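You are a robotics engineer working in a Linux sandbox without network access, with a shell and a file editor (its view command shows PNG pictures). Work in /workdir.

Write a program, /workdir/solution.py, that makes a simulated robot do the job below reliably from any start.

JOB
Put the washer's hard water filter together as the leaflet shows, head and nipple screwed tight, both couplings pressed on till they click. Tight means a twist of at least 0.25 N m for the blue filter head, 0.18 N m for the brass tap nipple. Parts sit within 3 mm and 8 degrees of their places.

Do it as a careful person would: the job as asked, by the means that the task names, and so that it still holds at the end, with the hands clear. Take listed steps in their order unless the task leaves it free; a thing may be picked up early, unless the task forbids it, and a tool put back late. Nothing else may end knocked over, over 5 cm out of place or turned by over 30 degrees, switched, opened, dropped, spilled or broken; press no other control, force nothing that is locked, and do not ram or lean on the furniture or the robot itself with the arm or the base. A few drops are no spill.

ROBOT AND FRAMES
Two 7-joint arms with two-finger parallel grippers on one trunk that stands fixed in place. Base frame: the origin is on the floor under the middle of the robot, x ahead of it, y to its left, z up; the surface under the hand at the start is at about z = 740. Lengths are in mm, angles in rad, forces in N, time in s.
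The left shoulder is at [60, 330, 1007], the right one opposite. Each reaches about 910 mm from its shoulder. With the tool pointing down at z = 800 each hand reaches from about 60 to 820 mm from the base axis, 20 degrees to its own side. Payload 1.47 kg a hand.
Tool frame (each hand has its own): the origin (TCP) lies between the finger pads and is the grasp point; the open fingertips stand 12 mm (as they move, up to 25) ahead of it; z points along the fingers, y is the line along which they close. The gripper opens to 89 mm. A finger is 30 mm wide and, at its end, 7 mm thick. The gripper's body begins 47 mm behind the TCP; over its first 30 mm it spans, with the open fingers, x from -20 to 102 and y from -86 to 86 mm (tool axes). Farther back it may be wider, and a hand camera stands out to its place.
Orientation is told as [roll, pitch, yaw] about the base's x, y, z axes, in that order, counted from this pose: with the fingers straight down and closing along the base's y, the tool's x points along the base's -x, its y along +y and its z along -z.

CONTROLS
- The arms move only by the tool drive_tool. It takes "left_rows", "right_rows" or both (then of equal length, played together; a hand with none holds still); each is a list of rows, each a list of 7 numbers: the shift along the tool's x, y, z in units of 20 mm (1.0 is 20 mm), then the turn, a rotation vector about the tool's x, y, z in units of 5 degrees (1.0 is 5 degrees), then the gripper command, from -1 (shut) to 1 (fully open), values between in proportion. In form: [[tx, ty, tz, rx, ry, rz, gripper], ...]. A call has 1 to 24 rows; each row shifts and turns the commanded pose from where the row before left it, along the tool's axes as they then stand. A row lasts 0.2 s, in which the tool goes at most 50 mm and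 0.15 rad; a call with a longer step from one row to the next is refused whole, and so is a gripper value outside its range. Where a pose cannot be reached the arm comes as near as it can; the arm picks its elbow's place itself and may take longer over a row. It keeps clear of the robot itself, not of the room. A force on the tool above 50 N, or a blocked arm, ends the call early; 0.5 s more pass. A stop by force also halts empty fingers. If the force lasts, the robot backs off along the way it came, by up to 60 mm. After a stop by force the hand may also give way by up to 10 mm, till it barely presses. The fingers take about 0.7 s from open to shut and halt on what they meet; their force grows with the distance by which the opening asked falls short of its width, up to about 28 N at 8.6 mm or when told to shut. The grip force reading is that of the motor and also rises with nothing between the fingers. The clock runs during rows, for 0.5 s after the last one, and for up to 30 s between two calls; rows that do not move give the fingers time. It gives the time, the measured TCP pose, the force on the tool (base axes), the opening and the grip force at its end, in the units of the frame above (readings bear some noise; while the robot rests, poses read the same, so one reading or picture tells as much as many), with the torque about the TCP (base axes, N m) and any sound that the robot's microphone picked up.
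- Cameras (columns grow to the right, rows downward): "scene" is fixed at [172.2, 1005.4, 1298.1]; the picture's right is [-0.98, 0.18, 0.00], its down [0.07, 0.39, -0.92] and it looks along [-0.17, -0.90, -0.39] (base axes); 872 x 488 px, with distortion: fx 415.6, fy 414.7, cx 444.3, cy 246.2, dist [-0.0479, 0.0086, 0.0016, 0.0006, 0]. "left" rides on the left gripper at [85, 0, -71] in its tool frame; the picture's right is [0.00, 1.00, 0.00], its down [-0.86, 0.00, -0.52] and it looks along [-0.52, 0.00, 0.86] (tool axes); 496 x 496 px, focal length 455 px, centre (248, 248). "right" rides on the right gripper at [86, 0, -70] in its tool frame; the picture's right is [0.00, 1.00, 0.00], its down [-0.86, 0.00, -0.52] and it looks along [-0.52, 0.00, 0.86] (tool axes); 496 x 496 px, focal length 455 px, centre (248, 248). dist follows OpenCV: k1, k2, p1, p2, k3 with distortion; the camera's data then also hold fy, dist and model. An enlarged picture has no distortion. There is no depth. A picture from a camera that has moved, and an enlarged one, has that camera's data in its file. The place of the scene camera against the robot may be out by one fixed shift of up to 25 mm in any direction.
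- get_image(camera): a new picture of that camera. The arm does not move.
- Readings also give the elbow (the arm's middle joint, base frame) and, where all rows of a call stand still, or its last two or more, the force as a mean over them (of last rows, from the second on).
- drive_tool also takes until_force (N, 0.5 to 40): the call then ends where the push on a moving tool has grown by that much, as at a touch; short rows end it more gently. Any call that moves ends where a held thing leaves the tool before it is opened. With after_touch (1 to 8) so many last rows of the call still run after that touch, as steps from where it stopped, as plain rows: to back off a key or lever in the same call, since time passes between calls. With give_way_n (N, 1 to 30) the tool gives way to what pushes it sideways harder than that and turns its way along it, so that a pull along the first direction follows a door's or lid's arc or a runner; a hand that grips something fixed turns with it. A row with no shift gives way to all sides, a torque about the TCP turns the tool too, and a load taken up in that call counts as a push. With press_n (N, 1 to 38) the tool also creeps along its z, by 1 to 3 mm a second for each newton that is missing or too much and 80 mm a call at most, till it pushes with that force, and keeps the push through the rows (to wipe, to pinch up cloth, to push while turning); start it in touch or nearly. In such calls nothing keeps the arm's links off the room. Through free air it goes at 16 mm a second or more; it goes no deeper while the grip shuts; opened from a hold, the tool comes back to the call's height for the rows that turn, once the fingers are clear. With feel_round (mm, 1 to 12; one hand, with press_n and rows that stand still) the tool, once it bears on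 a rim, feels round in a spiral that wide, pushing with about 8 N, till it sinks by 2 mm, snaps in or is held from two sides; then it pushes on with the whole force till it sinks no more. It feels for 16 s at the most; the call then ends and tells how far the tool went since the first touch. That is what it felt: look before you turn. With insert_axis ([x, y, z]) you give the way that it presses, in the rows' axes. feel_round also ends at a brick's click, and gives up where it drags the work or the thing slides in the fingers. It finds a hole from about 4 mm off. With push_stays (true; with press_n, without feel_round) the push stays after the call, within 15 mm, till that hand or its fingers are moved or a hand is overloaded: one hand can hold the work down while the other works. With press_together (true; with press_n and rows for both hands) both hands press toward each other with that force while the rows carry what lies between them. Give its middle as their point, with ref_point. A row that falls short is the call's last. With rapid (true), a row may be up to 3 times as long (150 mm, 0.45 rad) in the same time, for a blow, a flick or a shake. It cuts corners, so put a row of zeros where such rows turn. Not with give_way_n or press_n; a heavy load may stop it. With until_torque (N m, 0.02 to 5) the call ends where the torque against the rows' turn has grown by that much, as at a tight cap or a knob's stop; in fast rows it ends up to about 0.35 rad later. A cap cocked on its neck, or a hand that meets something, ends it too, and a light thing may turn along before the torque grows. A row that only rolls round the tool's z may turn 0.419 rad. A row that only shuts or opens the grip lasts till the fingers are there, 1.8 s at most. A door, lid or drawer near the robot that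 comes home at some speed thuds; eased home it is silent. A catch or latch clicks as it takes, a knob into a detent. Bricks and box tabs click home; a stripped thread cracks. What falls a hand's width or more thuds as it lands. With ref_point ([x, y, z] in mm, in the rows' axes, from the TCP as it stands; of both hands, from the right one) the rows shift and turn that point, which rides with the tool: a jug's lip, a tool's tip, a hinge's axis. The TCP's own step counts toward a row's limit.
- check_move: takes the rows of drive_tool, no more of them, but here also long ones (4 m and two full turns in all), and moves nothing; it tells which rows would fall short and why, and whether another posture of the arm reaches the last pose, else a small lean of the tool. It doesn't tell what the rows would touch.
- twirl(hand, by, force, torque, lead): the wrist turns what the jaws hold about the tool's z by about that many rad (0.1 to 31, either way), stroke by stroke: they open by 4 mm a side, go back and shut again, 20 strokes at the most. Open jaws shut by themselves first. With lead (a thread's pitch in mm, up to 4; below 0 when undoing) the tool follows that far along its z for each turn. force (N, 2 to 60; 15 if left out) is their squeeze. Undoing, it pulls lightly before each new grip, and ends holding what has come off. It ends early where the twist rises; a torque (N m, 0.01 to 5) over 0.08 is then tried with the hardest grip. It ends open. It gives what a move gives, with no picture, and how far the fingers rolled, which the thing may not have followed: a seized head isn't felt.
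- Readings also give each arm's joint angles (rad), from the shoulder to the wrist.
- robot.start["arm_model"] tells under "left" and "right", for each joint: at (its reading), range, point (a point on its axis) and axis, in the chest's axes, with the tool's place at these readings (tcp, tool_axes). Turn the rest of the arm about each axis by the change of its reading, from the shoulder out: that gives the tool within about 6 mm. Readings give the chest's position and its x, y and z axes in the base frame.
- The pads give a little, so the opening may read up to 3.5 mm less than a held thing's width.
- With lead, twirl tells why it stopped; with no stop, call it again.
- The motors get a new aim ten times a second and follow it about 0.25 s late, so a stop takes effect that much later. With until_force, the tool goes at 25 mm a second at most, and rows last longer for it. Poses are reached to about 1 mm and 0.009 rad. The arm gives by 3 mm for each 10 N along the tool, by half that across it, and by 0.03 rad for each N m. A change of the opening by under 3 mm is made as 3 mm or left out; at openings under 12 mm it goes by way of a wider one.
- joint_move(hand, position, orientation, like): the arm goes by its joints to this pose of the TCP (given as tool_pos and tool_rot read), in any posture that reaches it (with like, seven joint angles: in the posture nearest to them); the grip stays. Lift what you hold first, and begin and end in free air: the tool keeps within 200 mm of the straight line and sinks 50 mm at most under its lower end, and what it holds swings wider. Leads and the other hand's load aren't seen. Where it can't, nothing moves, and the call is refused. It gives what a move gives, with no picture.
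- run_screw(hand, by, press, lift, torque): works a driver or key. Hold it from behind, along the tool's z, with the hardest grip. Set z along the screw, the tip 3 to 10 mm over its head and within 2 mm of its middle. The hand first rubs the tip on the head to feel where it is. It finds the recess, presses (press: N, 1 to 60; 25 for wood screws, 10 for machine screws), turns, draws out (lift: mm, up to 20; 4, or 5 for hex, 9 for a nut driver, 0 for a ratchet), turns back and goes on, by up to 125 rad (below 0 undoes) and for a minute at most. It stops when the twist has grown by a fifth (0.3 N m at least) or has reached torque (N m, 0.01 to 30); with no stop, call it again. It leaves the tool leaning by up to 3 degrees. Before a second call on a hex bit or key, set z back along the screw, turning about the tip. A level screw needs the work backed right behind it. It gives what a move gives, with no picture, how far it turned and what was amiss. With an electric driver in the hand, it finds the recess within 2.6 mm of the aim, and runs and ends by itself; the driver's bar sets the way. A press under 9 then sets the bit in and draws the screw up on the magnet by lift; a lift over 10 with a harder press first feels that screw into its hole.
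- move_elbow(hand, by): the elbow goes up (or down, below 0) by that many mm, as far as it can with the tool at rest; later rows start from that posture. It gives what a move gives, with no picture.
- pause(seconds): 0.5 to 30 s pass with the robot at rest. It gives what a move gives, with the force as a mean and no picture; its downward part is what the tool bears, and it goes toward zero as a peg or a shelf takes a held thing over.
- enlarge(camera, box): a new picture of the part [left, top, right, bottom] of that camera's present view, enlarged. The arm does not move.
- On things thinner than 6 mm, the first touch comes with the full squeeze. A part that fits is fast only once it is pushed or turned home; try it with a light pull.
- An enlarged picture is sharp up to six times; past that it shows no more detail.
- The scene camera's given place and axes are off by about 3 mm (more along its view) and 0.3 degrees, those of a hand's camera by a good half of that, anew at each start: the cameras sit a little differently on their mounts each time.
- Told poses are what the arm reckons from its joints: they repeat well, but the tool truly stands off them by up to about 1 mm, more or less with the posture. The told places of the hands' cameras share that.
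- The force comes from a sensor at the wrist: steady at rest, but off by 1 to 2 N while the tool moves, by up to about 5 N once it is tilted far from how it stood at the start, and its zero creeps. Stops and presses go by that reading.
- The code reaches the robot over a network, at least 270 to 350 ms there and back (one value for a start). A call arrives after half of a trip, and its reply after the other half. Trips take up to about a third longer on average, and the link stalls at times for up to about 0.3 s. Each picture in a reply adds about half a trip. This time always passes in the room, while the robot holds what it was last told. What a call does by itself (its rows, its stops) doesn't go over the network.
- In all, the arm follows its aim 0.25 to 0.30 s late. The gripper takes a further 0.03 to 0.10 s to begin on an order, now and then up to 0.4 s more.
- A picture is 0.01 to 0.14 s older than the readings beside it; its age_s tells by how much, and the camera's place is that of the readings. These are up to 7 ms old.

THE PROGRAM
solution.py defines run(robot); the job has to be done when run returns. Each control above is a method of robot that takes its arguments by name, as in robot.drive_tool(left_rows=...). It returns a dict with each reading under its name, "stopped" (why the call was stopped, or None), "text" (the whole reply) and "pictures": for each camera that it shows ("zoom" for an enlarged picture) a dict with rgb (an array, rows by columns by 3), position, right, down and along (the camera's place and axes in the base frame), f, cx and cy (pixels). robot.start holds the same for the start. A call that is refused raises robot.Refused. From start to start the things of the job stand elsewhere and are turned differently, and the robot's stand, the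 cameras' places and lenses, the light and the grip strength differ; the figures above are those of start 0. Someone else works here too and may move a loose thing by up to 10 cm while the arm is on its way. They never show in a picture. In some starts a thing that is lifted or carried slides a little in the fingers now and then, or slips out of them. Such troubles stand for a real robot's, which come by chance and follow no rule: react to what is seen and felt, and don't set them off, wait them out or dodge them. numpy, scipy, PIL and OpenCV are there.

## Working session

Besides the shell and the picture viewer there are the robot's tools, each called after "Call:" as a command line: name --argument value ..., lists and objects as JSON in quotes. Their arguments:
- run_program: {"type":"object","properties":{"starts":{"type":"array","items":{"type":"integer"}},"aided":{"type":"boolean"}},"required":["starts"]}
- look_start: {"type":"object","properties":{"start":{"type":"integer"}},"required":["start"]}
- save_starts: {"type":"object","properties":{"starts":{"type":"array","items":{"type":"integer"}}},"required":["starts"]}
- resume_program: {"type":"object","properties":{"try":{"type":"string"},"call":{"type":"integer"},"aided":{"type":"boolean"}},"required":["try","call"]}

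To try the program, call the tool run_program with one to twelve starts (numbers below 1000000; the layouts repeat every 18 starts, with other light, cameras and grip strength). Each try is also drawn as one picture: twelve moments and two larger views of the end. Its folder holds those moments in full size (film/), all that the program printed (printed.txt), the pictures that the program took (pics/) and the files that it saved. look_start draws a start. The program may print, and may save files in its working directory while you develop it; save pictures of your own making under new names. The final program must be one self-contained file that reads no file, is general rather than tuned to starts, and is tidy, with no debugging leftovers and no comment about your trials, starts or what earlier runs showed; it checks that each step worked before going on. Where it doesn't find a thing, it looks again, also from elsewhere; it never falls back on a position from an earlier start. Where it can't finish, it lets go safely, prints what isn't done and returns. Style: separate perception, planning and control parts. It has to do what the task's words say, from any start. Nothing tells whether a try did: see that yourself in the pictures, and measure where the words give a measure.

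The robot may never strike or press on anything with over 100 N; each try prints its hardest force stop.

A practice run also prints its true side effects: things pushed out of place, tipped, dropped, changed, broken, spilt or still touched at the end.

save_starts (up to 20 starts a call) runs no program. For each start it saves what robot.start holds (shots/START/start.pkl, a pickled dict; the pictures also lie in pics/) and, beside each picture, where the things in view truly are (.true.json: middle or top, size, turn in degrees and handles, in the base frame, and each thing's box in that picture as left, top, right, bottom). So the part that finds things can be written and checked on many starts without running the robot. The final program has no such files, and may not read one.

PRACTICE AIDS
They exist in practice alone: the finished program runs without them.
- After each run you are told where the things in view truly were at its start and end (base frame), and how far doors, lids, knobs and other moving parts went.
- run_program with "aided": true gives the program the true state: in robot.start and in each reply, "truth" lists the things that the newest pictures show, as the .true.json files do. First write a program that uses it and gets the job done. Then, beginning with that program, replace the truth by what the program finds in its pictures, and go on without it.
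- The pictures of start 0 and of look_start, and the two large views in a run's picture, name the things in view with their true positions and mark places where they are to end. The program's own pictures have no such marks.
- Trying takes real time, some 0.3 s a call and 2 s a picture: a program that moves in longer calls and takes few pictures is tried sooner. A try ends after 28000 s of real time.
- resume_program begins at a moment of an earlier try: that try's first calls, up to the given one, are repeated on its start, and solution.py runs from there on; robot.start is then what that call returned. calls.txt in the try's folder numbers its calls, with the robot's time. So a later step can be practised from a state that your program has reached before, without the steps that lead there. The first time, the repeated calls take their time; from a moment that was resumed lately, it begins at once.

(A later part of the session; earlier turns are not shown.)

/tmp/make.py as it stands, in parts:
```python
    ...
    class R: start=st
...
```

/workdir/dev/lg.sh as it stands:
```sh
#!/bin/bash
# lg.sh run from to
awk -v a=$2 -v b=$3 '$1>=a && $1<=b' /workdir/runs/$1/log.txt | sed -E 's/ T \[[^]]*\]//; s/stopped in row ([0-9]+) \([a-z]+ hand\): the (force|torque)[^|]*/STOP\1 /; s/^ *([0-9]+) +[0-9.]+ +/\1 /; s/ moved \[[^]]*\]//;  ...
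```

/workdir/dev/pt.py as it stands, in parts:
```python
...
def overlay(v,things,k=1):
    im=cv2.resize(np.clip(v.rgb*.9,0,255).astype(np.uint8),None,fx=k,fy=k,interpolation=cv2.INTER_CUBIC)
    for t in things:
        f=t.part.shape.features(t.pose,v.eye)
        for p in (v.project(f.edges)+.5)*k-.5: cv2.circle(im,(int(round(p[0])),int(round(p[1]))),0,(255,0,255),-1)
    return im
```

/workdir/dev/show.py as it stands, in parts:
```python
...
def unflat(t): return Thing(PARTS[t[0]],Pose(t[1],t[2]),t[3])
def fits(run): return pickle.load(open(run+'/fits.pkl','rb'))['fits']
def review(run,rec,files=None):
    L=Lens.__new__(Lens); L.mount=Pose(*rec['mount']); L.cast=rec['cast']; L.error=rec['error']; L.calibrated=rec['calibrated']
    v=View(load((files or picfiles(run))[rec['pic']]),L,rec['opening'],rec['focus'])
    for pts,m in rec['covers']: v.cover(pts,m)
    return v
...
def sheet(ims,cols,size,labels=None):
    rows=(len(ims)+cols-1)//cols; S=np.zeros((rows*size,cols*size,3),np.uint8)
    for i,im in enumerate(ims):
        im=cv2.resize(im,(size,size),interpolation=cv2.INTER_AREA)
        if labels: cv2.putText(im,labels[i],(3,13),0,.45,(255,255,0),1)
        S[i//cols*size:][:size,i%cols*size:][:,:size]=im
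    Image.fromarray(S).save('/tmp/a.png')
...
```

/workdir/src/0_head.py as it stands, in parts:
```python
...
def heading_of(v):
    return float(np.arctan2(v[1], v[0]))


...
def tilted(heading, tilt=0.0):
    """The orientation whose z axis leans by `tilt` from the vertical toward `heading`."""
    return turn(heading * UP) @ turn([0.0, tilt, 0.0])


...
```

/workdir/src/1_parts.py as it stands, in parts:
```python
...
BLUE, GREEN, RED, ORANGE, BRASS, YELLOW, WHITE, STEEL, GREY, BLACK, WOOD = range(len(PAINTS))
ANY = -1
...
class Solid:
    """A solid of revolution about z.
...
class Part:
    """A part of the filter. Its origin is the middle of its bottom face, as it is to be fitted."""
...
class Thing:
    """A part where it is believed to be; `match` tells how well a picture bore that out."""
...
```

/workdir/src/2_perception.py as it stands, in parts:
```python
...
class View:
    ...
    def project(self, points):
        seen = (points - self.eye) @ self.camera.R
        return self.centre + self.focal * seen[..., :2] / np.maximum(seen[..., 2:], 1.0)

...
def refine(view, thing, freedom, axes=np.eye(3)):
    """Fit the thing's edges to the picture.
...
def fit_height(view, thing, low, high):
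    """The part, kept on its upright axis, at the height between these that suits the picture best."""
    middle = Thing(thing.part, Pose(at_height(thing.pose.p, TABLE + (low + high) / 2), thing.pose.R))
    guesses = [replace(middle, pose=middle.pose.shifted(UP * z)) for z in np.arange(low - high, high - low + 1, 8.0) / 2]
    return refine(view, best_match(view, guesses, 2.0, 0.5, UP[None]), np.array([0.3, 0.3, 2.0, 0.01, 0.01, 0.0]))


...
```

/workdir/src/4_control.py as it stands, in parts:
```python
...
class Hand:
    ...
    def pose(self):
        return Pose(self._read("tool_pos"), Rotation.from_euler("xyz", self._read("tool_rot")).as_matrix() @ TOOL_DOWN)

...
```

View /tmp/a.png

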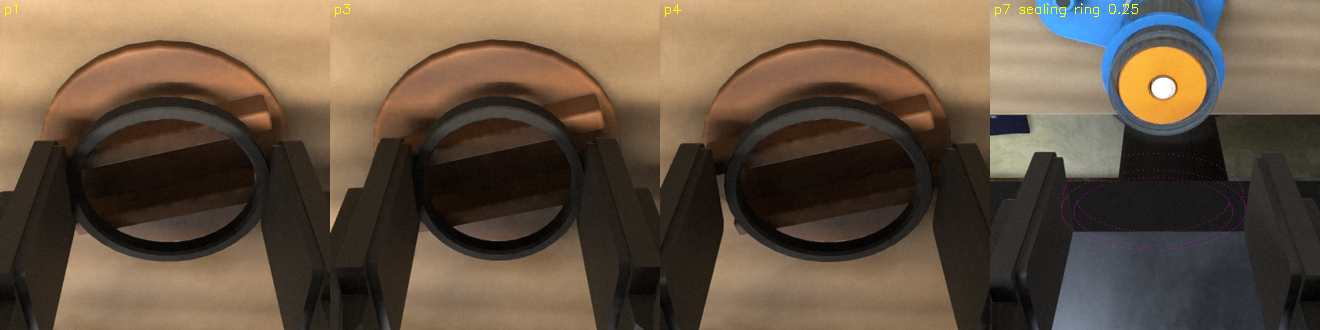

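```bash
cd /workdir && dev/lg.sh 017_start3 247 286 | grep "f3.5\|f5\|fit_in" | cut -c1-120; cat > /tmp/r.py <<'EOF'
exec(open('/workdir/dev/show.py').read().split("if __name__")[0])
ims=[]
for r5,rt,c in ((5,3.2,2.0),):
  ROD=Part('rod',Solid((0,0,ANY),(r5,0,ANY),(r5,1,WHITE),(rt,1+c,WHITE),(0,1+c,ANY)),WHITE)
  for run in ('017_start3','017_start8','018_start3'):
    run='/workdir/runs/'+run; F=fits(run); out=[]
    for r in [r for r in F if r['fn']=='fit_landmark' and r['out'][0]=='flange' and r['out'][3]>.45][:22:2]:
        v=review(run,r); fl=unflat(r['out'])
        t=fit_height(v,Thing(ROD,fl.pose),90,106)
        t2=refine(v,t,np.array([0.01,2,2,0,0,0]),tilted(heading_of(v.tool.R[:,0])))
        out.append(f"{t2.pose.p[2]-740+1+c:.1f}/{t2.match:.2f}/{((t2.pose.p-fl.pose.p)@v.tool.R)[1]:.1f}")
        if len(ims)<4 and len(out)%5==1:
            im=overlay(v,[t2],3); x,y=(v.project(t2.middle)*3).astype(int); ims.append(im[max(y-170,0):y+170,x-170:x+170])
    print(' '.join(out))
sheet(ims,4,300)
EOF
python3 /tmp/r.py
```

```text
249 L rows10 g73 f5 [461.5, -137.7, 765.3] h-0 l0 F [0.3, -0.4, -0.5] o 72.8 
254 fit_in_hand p84 filter head m0.53 at [361.2 26.6 920.5] tilt 0.2 h-0 err [2.2 2.6 1.5] true tilt 0
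257 L rows8 g44 f3.5 [357.3, 22.5, 868.0] h0 l0 F [0.0, -0.4, -0.1] o 54.5 STOP8 
260 fit_in_hand p86 filter head m0.57 at [356.7 24.8 919.4] tilt 0.2 h-0 err [0.7 1.8 1.4] true tilt 0
263 L rows8 g44 f3.5 [360.3, 22.9, 867.8] h0 l0 F [0.2, -0.5, -0.2] o 54.5 STOP7 
266 fit_in_hand p88 filter head m0.57 at [359.7 24.4 919.6] tilt 0.7 h-0 err [0.7 1.4 0.6] true tilt 0
269 L rows8 g44 f3.5 [361.7, 23.1, 867.9] h0 l0 F [0.3, -0.2, -0.1] o 54.5 STOP8 
272 fit_in_hand p90 filter head m0.57 at [361.4 25.1 919.8] tilt 0.4 h-0 err [0.4 1.1 0.8] true tilt 1
275 L rows8 g44 f3.5 [359.2, 23.1, 868.0] h-0 l1 F [0.3, -0.7, -0.5] o 54.5 STOP7 
278 fit_in_hand p92 filter head m0.56 at [358.6 24.5 919.8] tilt 0.3 h0 err [0.6 1.5 0.8] true tilt 1
281 L rows8 g44 f3.5 [360.5, 22.1, 865.9] h0 l0 F [-0.2, -0.3, -0.4] o 54.5 STOP8 
102.3/0.76/-0.2 101.9/0.77/0.3 102.0/0.76/0.1 102.0/0.74/0.1 102.0/0.73/0.1 102.0/0.61/0.1 102.2/0.66/0.0 102.2/0.67/-0.1 102.1/0.74/-0.0 101.8/0.67/0.1 101.9/0.90/-0.0
101.3/0.74/0.1 101.4/0.77/0.0 101.1/0.73/-0.0 101.2/0.76/0.0 101.4/0.69/-0.0 101.4/0.72/-0.0 101.8/0.59/0.0
102.1/0.72/0.0 102.0/0.73/0.0 101.9/0.72/0.1 102.0/0.73/0.0 102.0/0.72/0.1 102.0/0.72/0.1
```

View /tmp/a.png

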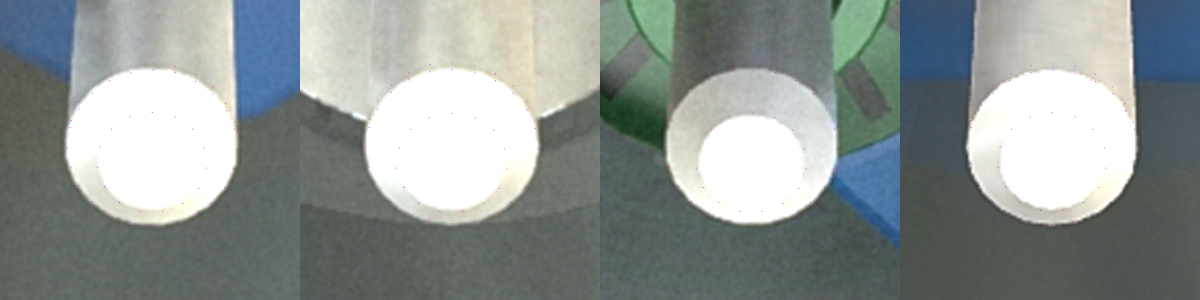

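```bash
cd /workdir && ls && wc -l src/* dev/* && cat src/0_head.py src/1_parts.py
```

```text
dev
pics
runs
shots
solution.py
src
start0
   122 src/0_head.py
   264 src/1_parts.py
   444 src/2_perception.py
   469 src/3_planning.py
   486 src/4_control.py
   106 src/5_job.py
   109 dev/base.py
    49 dev/base2.py
     5 dev/build.sh
    34 dev/calib.py
    39 dev/col.py
    78 dev/fake.py
    30 dev/geo0.py
    26 dev/layouts.py
     3 dev/lg.sh
    17 dev/mont.py
    24 dev/pt.py
     5 dev/resume.sh
     3 dev/rooms.pkl
    32 dev/show.py
    75 dev/solid0.py
    19 dev/t1.py
    21 dev/t2.py
   123 dev/trace.py
    18 dev/tri.py
  2601 total
"""Put the washer's hard water filter together, in the order of its leaflet.

Sections: geometry, the parts, perception, planning, control, the job.
Lengths are in mm and angles in rad; places are in the base frame unless said otherwise.
"""
from dataclasses import dataclass, field, replace
from functools import cached_property, lru_cache
from itertools import islice, product

import cv2
import numpy as np
from scipy import ndimage
from scipy.optimize import least_squares
from scipy.spatial import cKDTree
from scipy.spatial.transform import Rotation

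# =====================================================================================
# Geometry
# =====================================================================================

TABLE = 740.0
UP = np.array([0.0, 0.0, 1.0])
TOOL_DOWN = np.diag([-1.0, 1.0, -1.0])
DEG = np.pi / 180


class Trouble(Exception):
    """Something did not go as planned; the step may be tried again."""


class NoWay(Trouble):
    """The planner finds no way to do it."""


class Replan(Trouble):
    """A close look showed a thing otherwise than it was planned for."""


def unit(v):
    v = np.asarray(v, float)
    return v / np.maximum(np.linalg.norm(v, axis=-1, keepdims=True), 1e-12)


def level(heading):
    """The level unit vector with this heading."""
    return np.array([np.cos(heading), np.sin(heading), 0.0])


def heading_of(v):
    return float(np.arctan2(v[1], v[0]))


def wrap(angle):
    return (angle + np.pi) % (2 * np.pi) - np.pi


def at_height(point, z):
    return np.array([point[0], point[1], z], float)


def level_distance(a, b):
    return float(np.hypot(a[0] - b[0], a[1] - b[1]))


def turn(rotation_vector):
    return Rotation.from_rotvec(rotation_vector).as_matrix()


def turn_between(start, end):
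    """The rotation vector, in base axes, that takes one orientation to another."""
    return Rotation.from_matrix(end @ start.T).as_rotvec()


def angle_between(a, b):
    return float(np.arccos(np.clip(unit(a) @ unit(b), -1, 1)))


@dataclass(frozen=True)
class Pose:
    """A place and an orientation, whose columns are the x, y and z axes."""

    p: np.ndarray
    R: np.ndarray

    def __matmul__(self, other):
        return Pose(self.p + self.R @ other.p, self.R @ other.R)

    def inverse(self):
        return Pose(-self.R.T @ self.p, self.R.T)

    def apply(self, points):
        return self.p + np.asarray(points, float) @ self.R.T

    def shifted(self, by):
        return Pose(self.p + by, self.R)

    def rolled(self, angle):
        return Pose(self.p, self.R @ turn(angle * UP))

    @property
    def z(self):
        return self.R[:, 2]


def tilted(heading, tilt=0.0):
    """The orientation whose z axis leans by `tilt` from the vertical toward `heading`."""
    return turn(heading * UP) @ turn([0.0, tilt, 0.0])


def tool_axes(heading, lean=0.0, side=0.0):
    """A tool that points down with its camera toward `heading`.

    With `lean` the hand leans toward its camera, with `side` toward one of its fingers.
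    """
    return tilted(heading, lean) @ turn([np.pi + side, 0.0, 0.0])


def finger_reach(opening):
    """How far the fingertips stand ahead of the TCP; they swing on parallel links."""
    return np.sqrt(55.0 ** 2 - (np.asarray(opening) / 2 - 9.04) ** 2) - 30.04


# =====================================================================================
# The parts
# =====================================================================================

PAINTS = ("blue", "green", "red", "orange", "brass", "yellow", "white", "steel", "grey", "black", "wood")
BLUE, GREEN, RED, ORANGE, BRASS, YELLOW, WHITE, STEEL, GREY, BLACK, WOOD = range(len(PAINTS))
ANY = -1


@dataclass
class Features:
    """What a shape shows to an eye: points on edges, on painted faces and just outside it."""

    edges: np.ndarray
    tangents: np.ndarray
    faces: np.ndarray
    paints: np.ndarray
    fringe: np.ndarray

    def moved(self, pose):
        return Features(pose.apply(self.edges), self.tangents @ pose.R.T,
                        pose.apply(self.faces), self.paints, pose.apply(self.fringe))

    def kept(self, test):
        edge, face = test(self.edges), test(self.faces)
        return Features(self.edges[edge], self.tangents[edge], self.faces[face], self.paints[face],
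                        self.fringe[test(self.fringe)])

    @staticmethod
    def joined(pieces):
        return Features(*(np.concatenate(arrays) for arrays in zip(*(vars(p).values() for p in pieces))))


class Solid:
    """A solid of revolution about z.

    Its outline is a loop of (radius, height, paint): outward along the bottom, up the outside
    and back. The paint is that of the face which starts at that corner.
    """

    GRID = 0.1
    STEPS = np.concatenate([np.arange(0.5, 4, 0.5), np.arange(4, 64, 1.2)])

    def __init__(self, *outline):
        self.corners = np.array([corner[:2] for corner in outline], float)
        self.paints = np.array([corner[2] for corner in outline])
        self.sides = np.roll(self.corners, -1, 0) - self.corners
        self.normals = unit(self.sides[:, ::-1] * [1, -1])
        self.radius, self.height = self.corners.max(0)
        self.filled = np.zeros((int(self.height / self.GRID) + 20, int(self.radius / self.GRID) + 20), np.uint8)
        cv2.fillPoly(self.filled, [np.round((self.corners + [0, 1]) / self.GRID).astype(np.int32)], 1)
        self.filled = cv2.erode(self.filled, np.ones((3, 3), np.uint8))

    def contains(self, points):
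        rows = np.clip((points[..., 2] + 1) / self.GRID + 0.5, 0, self.filled.shape[0] - 1)
        columns = np.minimum(np.hypot(points[..., 0], points[..., 1]) / self.GRID + 0.5, self.filled.shape[1] - 1)
        return self.filled[rows.astype(int), columns.astype(int)] > 0

    def hides(self, points, eye, steps=STEPS):
        """Which points lie behind the solid; all in its own frame."""
        return self.contains(points[:, None] + unit(eye - points)[:, None] * steps[:, None]).any(1)

    def depth_below(self, axis):
        """How far the solid reaches below its origin when its axis points this way."""
        return float(np.max(self.corners[:, 0] * np.hypot(axis[0], axis[1]) - self.corners[:, 1] * axis[2]))

    def features(self, pose, eye):
        sight = eye - pose.p
        across = unit(np.cross(pose.z, sight + 1e-6))
        facing = Pose(pose.p, np.column_stack([np.cross(across, pose.z), across, pose.z]))
        bearing = round(angle_between(sight, pose.z) / (2 * DEG))
        return self._seen_from(bearing, round(8 * np.log(np.linalg.norm(sight)))).moved(facing)

    @lru_cache(maxsize=4000)
    def _seen_from(self, bearing, remoteness):
        eye = np.exp(remoteness / 8) * np.array([np.sin(2 * DEG * bearing) + 1e-6, 0, np.cos(2 * DEG * bearing)])
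        edges, tangents = self._edges(eye)
        faces, paints = self._faces(eye)
        middle = UP * self.height / 2
        outward = unit(np.cross(tangents, eye - edges))
        outward *= np.sign(np.sum(outward * (edges - middle), 1))[:, None]
        fringe = (edges + 3 * outward)[::2]
        fringe = fringe[~self.hides(fringe, eye, np.arange(-60, 60, 1.0))]
        return Features(edges, tangents, faces, paints, fringe).kept(lambda points: ~self.hides(points, eye))

    def _facing(self, side, radius, height, angles, eye):
        return self.normals[side, 0] * (eye[0] * np.cos(angles) - radius) + self.normals[side, 1] * (eye[2] - height)

    @staticmethod
    def around(radius, height, angles):
        return np.stack(np.broadcast_arrays(radius * np.cos(angles), radius * np.sin(angles), height), -1)

    def _edges(self, eye, spacing=1.3):
        points, tangents = [], []
        for i, (radius, height) in enumerate(self.corners):
            if radius > 1:
                angles = np.linspace(0, 2 * np.pi, int(2 * np.pi * radius / spacing), endpoint=False)
                before, after = (self._facing(side, radius, height, angles, eye) > 0 for side in (i - 1, i))
                sharp = self.normals[i - 1] @ self.normals[i] < 0.8 or self.paints[i - 1] != self.paints[i]
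                angles = angles[(before ^ after) | (before & after & sharp)]
                points.append(self.around(radius, height, angles))
                tangents.append(self.around(1.0, 0.0, angles + np.pi / 2))
            (outward, upward), length = self.normals[i], np.linalg.norm(self.sides[i])
            if outward > 0.1 and length > 1.5:
                cosine = (outward * radius - upward * (eye[2] - height)) / (outward * eye[0])
                for angle in (np.arccos(cosine), -np.arccos(cosine)) if abs(cosine) < 1 else ():
                    along = self.corners[i] + np.arange(spacing / 2, length, spacing)[:, None] * unit(self.sides[i])
                    points.append(self.around(along[:, 0], along[:, 1], angle))
                    tangents.append(self.around(*unit(self.sides[i]), np.full(len(along), angle)))
        return np.concatenate(points), np.concatenate(tangents)

    def _faces(self, eye, count=900):
        areas = (self.corners[:, 0] + self.sides[:, 0] / 2) * np.linalg.norm(self.sides, axis=1)
        chance = np.random.default_rng(0)
        side = chance.choice(len(areas), count, p=areas / areas.sum())
        radius, height = (self.corners[side] + chance.uniform(0.1, 0.9, (count, 1)) * self.sides[side]).T
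        angles = chance.uniform(0, 2 * np.pi, count)
        seen = self._facing(side, radius, height, angles, eye) > chance.random(count) * np.linalg.norm(eye)
        seen &= self.paints[side] != ANY
        return self.around(radius, height, angles)[seen], self.paints[side][seen]


def bossed_disc(paint):
    return Solid((5.6, 0, paint), (19, 0, paint), (19, 2.8, paint), (9, 2.8, paint), (9, 12, paint), (5.6, 12, ANY))


def cartridge(height, paint, side):
    return Solid((6.2, 0, paint), (18.5, 0, side), (18.5, height, paint), (6.2, height, ANY),
                 (5.5, height - 1, ANY), (5.5, 1, ANY))


def coupling(collar, body):
    return Solid((7.6, 0, collar), (13.2, 0, collar), (13.2, 17, collar), (11.1, 17, body), (11.1, 27, body),
                 (6.3, 31, body), (6.6, 36, body), (5.9, 46, body), (4, 46, ANY), (4, 18, ANY), (7.6, 18, ANY))


@dataclass(frozen=True, eq=False)
class Part:
    """A part of the filter. Its origin is the middle of its bottom face, as it is to be fitted."""

    name: str
    shape: Solid
    key_paint: int
    width: float = 0.0  # between the fingers when it is taken upright
    tips: float = 0.0  # height of the fingertips over its origin in that grip
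    girth: float = 0.0  # between the fingers when it is taken lying
    lies_at: tuple = ()  # tilts at which it can rest on its side
    reversible: bool = False


STRAINER = Part("steel strainer", bossed_disc(STEEL), STEEL, 18.0, 4.5)
WHITE_CARTRIDGE = Part("white cartridge", cartridge(36, WHITE, STEEL), WHITE, 37.0, 22.0, 37.0, (90 * DEG,), True)
DIVIDER = Part("green divider", bossed_disc(GREEN), GREEN, 18.0, 4.5)
ORANGE_CARTRIDGE = Part("orange cartridge", cartridge(26, ORANGE, ORANGE), ORANGE, 37.0, 13.0, 37.0, (90 * DEG,), True)
RING = Part("sealing ring", Solid((23.8, 0, BLACK), (27.5, 0, BLACK), (27.5, 5, BLACK), (23.8, 5, BLACK)),
            BLACK, 9.0, 1.2, reversible=True)
HEAD = Part("filter head", Solid((23.5, 0, BLUE), (27.5, 0, BLUE), (27.5, 18.4, BLUE), (25.8, 20, BLUE),
                                 (14.6, 20, BLUE), (14.6, 31, BLUE), (11.2, 31, BLUE), (10.5, 30, BLUE),
                                 (10.5, 20, ANY), (0, 20, ANY), (0, 14, ANY), (23.5, 14, BLUE)),
            BLUE, 55.0, 4.0, 55.0, (90 * DEG,))
WASHER = Part("screen washer", Solid((0, 0, RED), (9.9, 0, RED), (9.9, 2.9, RED), (5.7, 2.9, ANY), (5.7, 11, ANY),
                                     (4.6, 13, ANY), (2.5, 14, ANY), (0, 14, ANY)),
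              RED, 11.4, 5.5, 19.8, (112 * DEG,))
NIPPLE = Part("tap nipple", Solid((4, 0, BRASS), (9.9, 0, BRASS), (9.9, 11, BRASS), (14, 11, BRASS),
                                  (14, 21.6, BRASS), (7, 21.6, BRASS), (7, 36.8, BRASS), (5.8, 38, BRASS),
                                  (4, 38, ANY)),
              BRASS, 28.0, 12.0, 28.0, (92 * DEG, 114 * DEG, 70 * DEG))
YELLOW_COUPLING = Part("yellow coupling", coupling(YELLOW, WHITE), YELLOW, 22.2, 18.5, 26.4, (100 * DEG,))
GREY_COUPLING = Part("grey coupling", coupling(GREY, GREY), GREY, 22.2, 18.5, 26.4, (100 * DEG,))

RING_WALL = 23.0  # from the ring's middle to the middle of a grip on its wall
REST_HEIGHT, REST_RADIUS = 13.0, 36.0
BASE_HEIGHT, BASE_HALF_WIDTH, BASE_BACK, BASE_FRONT = 12.0, 29.0, -34.0, 74.0
SPIGOT_PLACE, SPIGOT_TOP = 56.0, 28.0
FLANGE_HEIGHT, NECK_TOP, PORT_TOP = 83.0, 102.0, 122.0
SPIGOT = Part("spigot", Solid((0, 0, ANY), (7, 0, BLUE), (7, 14.8, BLUE), (5.8, 16, BLUE), (4, 16, ANY), (0, 16, ANY)), BLUE)
FLANGE = Part("flange", Solid((23, 0, BLUE), (27.5, 0, BLUE), (27.5, 3, BLUE), (23, 3, ANY)), BLUE)
TUBE = Solid((0, 0, ANY), (23, 0, ANY), (23, 72, ANY), (0, 72, ANY))


class BowlShape:
    """The bowl: its origin is under the tube's axis and its x axis points to the spigot."""

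    radius, height = 27.5, NECK_TOP

    def __init__(self):
        angles = np.linspace(0, np.pi / 2, 14)
        corners = [(BASE_FRONT, 1, 20.0), (BASE_BACK, 1, 14.0), (BASE_BACK, -1, 14.0), (BASE_FRONT, -1, 20.0)]
        loop = np.concatenate([
            np.array([x - np.sign(x) * r, y * (BASE_HALF_WIDTH - r), 0]) + Solid.around(r, 0.0, angles + i * np.pi / 2)
            for i, (x, y, r) in enumerate(corners)])
        loop = np.vstack([loop, loop[:1]])
        lengths = np.concatenate([[0], np.cumsum(np.linalg.norm(np.diff(loop, axis=0), axis=1))])
        self.rim = np.column_stack([np.interp(np.arange(0, lengths[-1], 1.6), lengths, c) for c in loop.T])
        self.along = unit(np.roll(self.rim, -1, 0) - np.roll(self.rim, 1, 0))
        self.deck = np.array([(x, y, BASE_HEIGHT) for x in np.arange(-26, 66, 5.0) for y in np.arange(-22.5, 23, 5)])

    def features(self, pose, eye):
        eye = pose.inverse().apply(eye)
        outward = np.cross(self.along, UP)
        near = np.sum(outward * (eye - self.rim), 1) > 0
        outline = self.rim + np.where(near, 0.5, BASE_HEIGHT - 0.5)[:, None] * UP
        base = Features(outline, self.along, self.deck, np.full(len(self.deck), BLUE), (outline + 4 * outward)[::2])
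        foot = UP * BASE_HEIGHT
        spigot = SPIGOT.shape.features(Pose(foot + [SPIGOT_PLACE, 0, 0], np.eye(3)), eye)
        low = Features.joined([base, replace(spigot, fringe=spigot.fringe[:0])])
        low = low.kept(lambda points: ~TUBE.hides(points - foot, eye - foot, np.arange(0, 150, 3.0)))
        flange = FLANGE.shape.features(Pose(UP * FLANGE_HEIGHT, np.eye(3)), eye)
        return Features.joined([low, replace(flange, fringe=flange.fringe[:0])]).moved(pose)


BOWL = Part("filter bowl", BowlShape(), BLUE, 55.0, 74.0)


@dataclass(frozen=True)
class Step:
    """A step of the leaflet. The heights are those of the part's origin over the table."""

    part: Part
    mouth: float  # where it meets the rim of its seat
    lodged: float  # how far the hand can lower it without force
    home: float
    pitch: float = 0.0  # of its thread
    twist: float = 0.0  # N m to tighten it with
    clicks: bool = False


LEAFLET = (
    Step(STRAINER, NECK_TOP, NECK_TOP - STRAINER.tips, 12.0),
    Step(WHITE_CARTRIDGE, NECK_TOP, NECK_TOP - WHITE_CARTRIDGE.tips, 24.0),
    Step(DIVIDER, NECK_TOP, NECK_TOP - DIVIDER.tips, 60.0),
    Step(ORANGE_CARTRIDGE, NECK_TOP, NECK_TOP - ORANGE_CARTRIDGE.tips, 72.0),
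    Step(RING, NECK_TOP, NECK_TOP - RING.tips, 86.0),
    Step(HEAD, NECK_TOP, 100.0, 91.0, pitch=3.0, twist=0.35),
    Step(WASHER, PORT_TOP, PORT_TOP - WASHER.tips, 110.5),
    Step(NIPPLE, PORT_TOP, 120.0, 113.0, pitch=1.8, twist=0.26),
    Step(YELLOW_COUPLING, 151.0, 146.0, 135.0, clicks=True),
    Step(GREY_COUPLING, SPIGOT_TOP, 23.0, 12.0, clicks=True),
)


@dataclass(frozen=True)
class Thing:
    """A part where it is believed to be; `match` tells how well a picture bore that out."""

    part: Part
    pose: Pose
    match: float = 0.0

    @property
    def middle(self):
        return self.pose.p + self.pose.z * self.part.shape.height / 2

    @property
    def tilt(self):
        return angle_between(self.pose.z, UP)

    @property
    def heading(self):
        """Where the top of a thing on the table leans to, or where the bowl's spigot is."""
        return heading_of(np.cross(self.pose.R[:, 1], UP))
```

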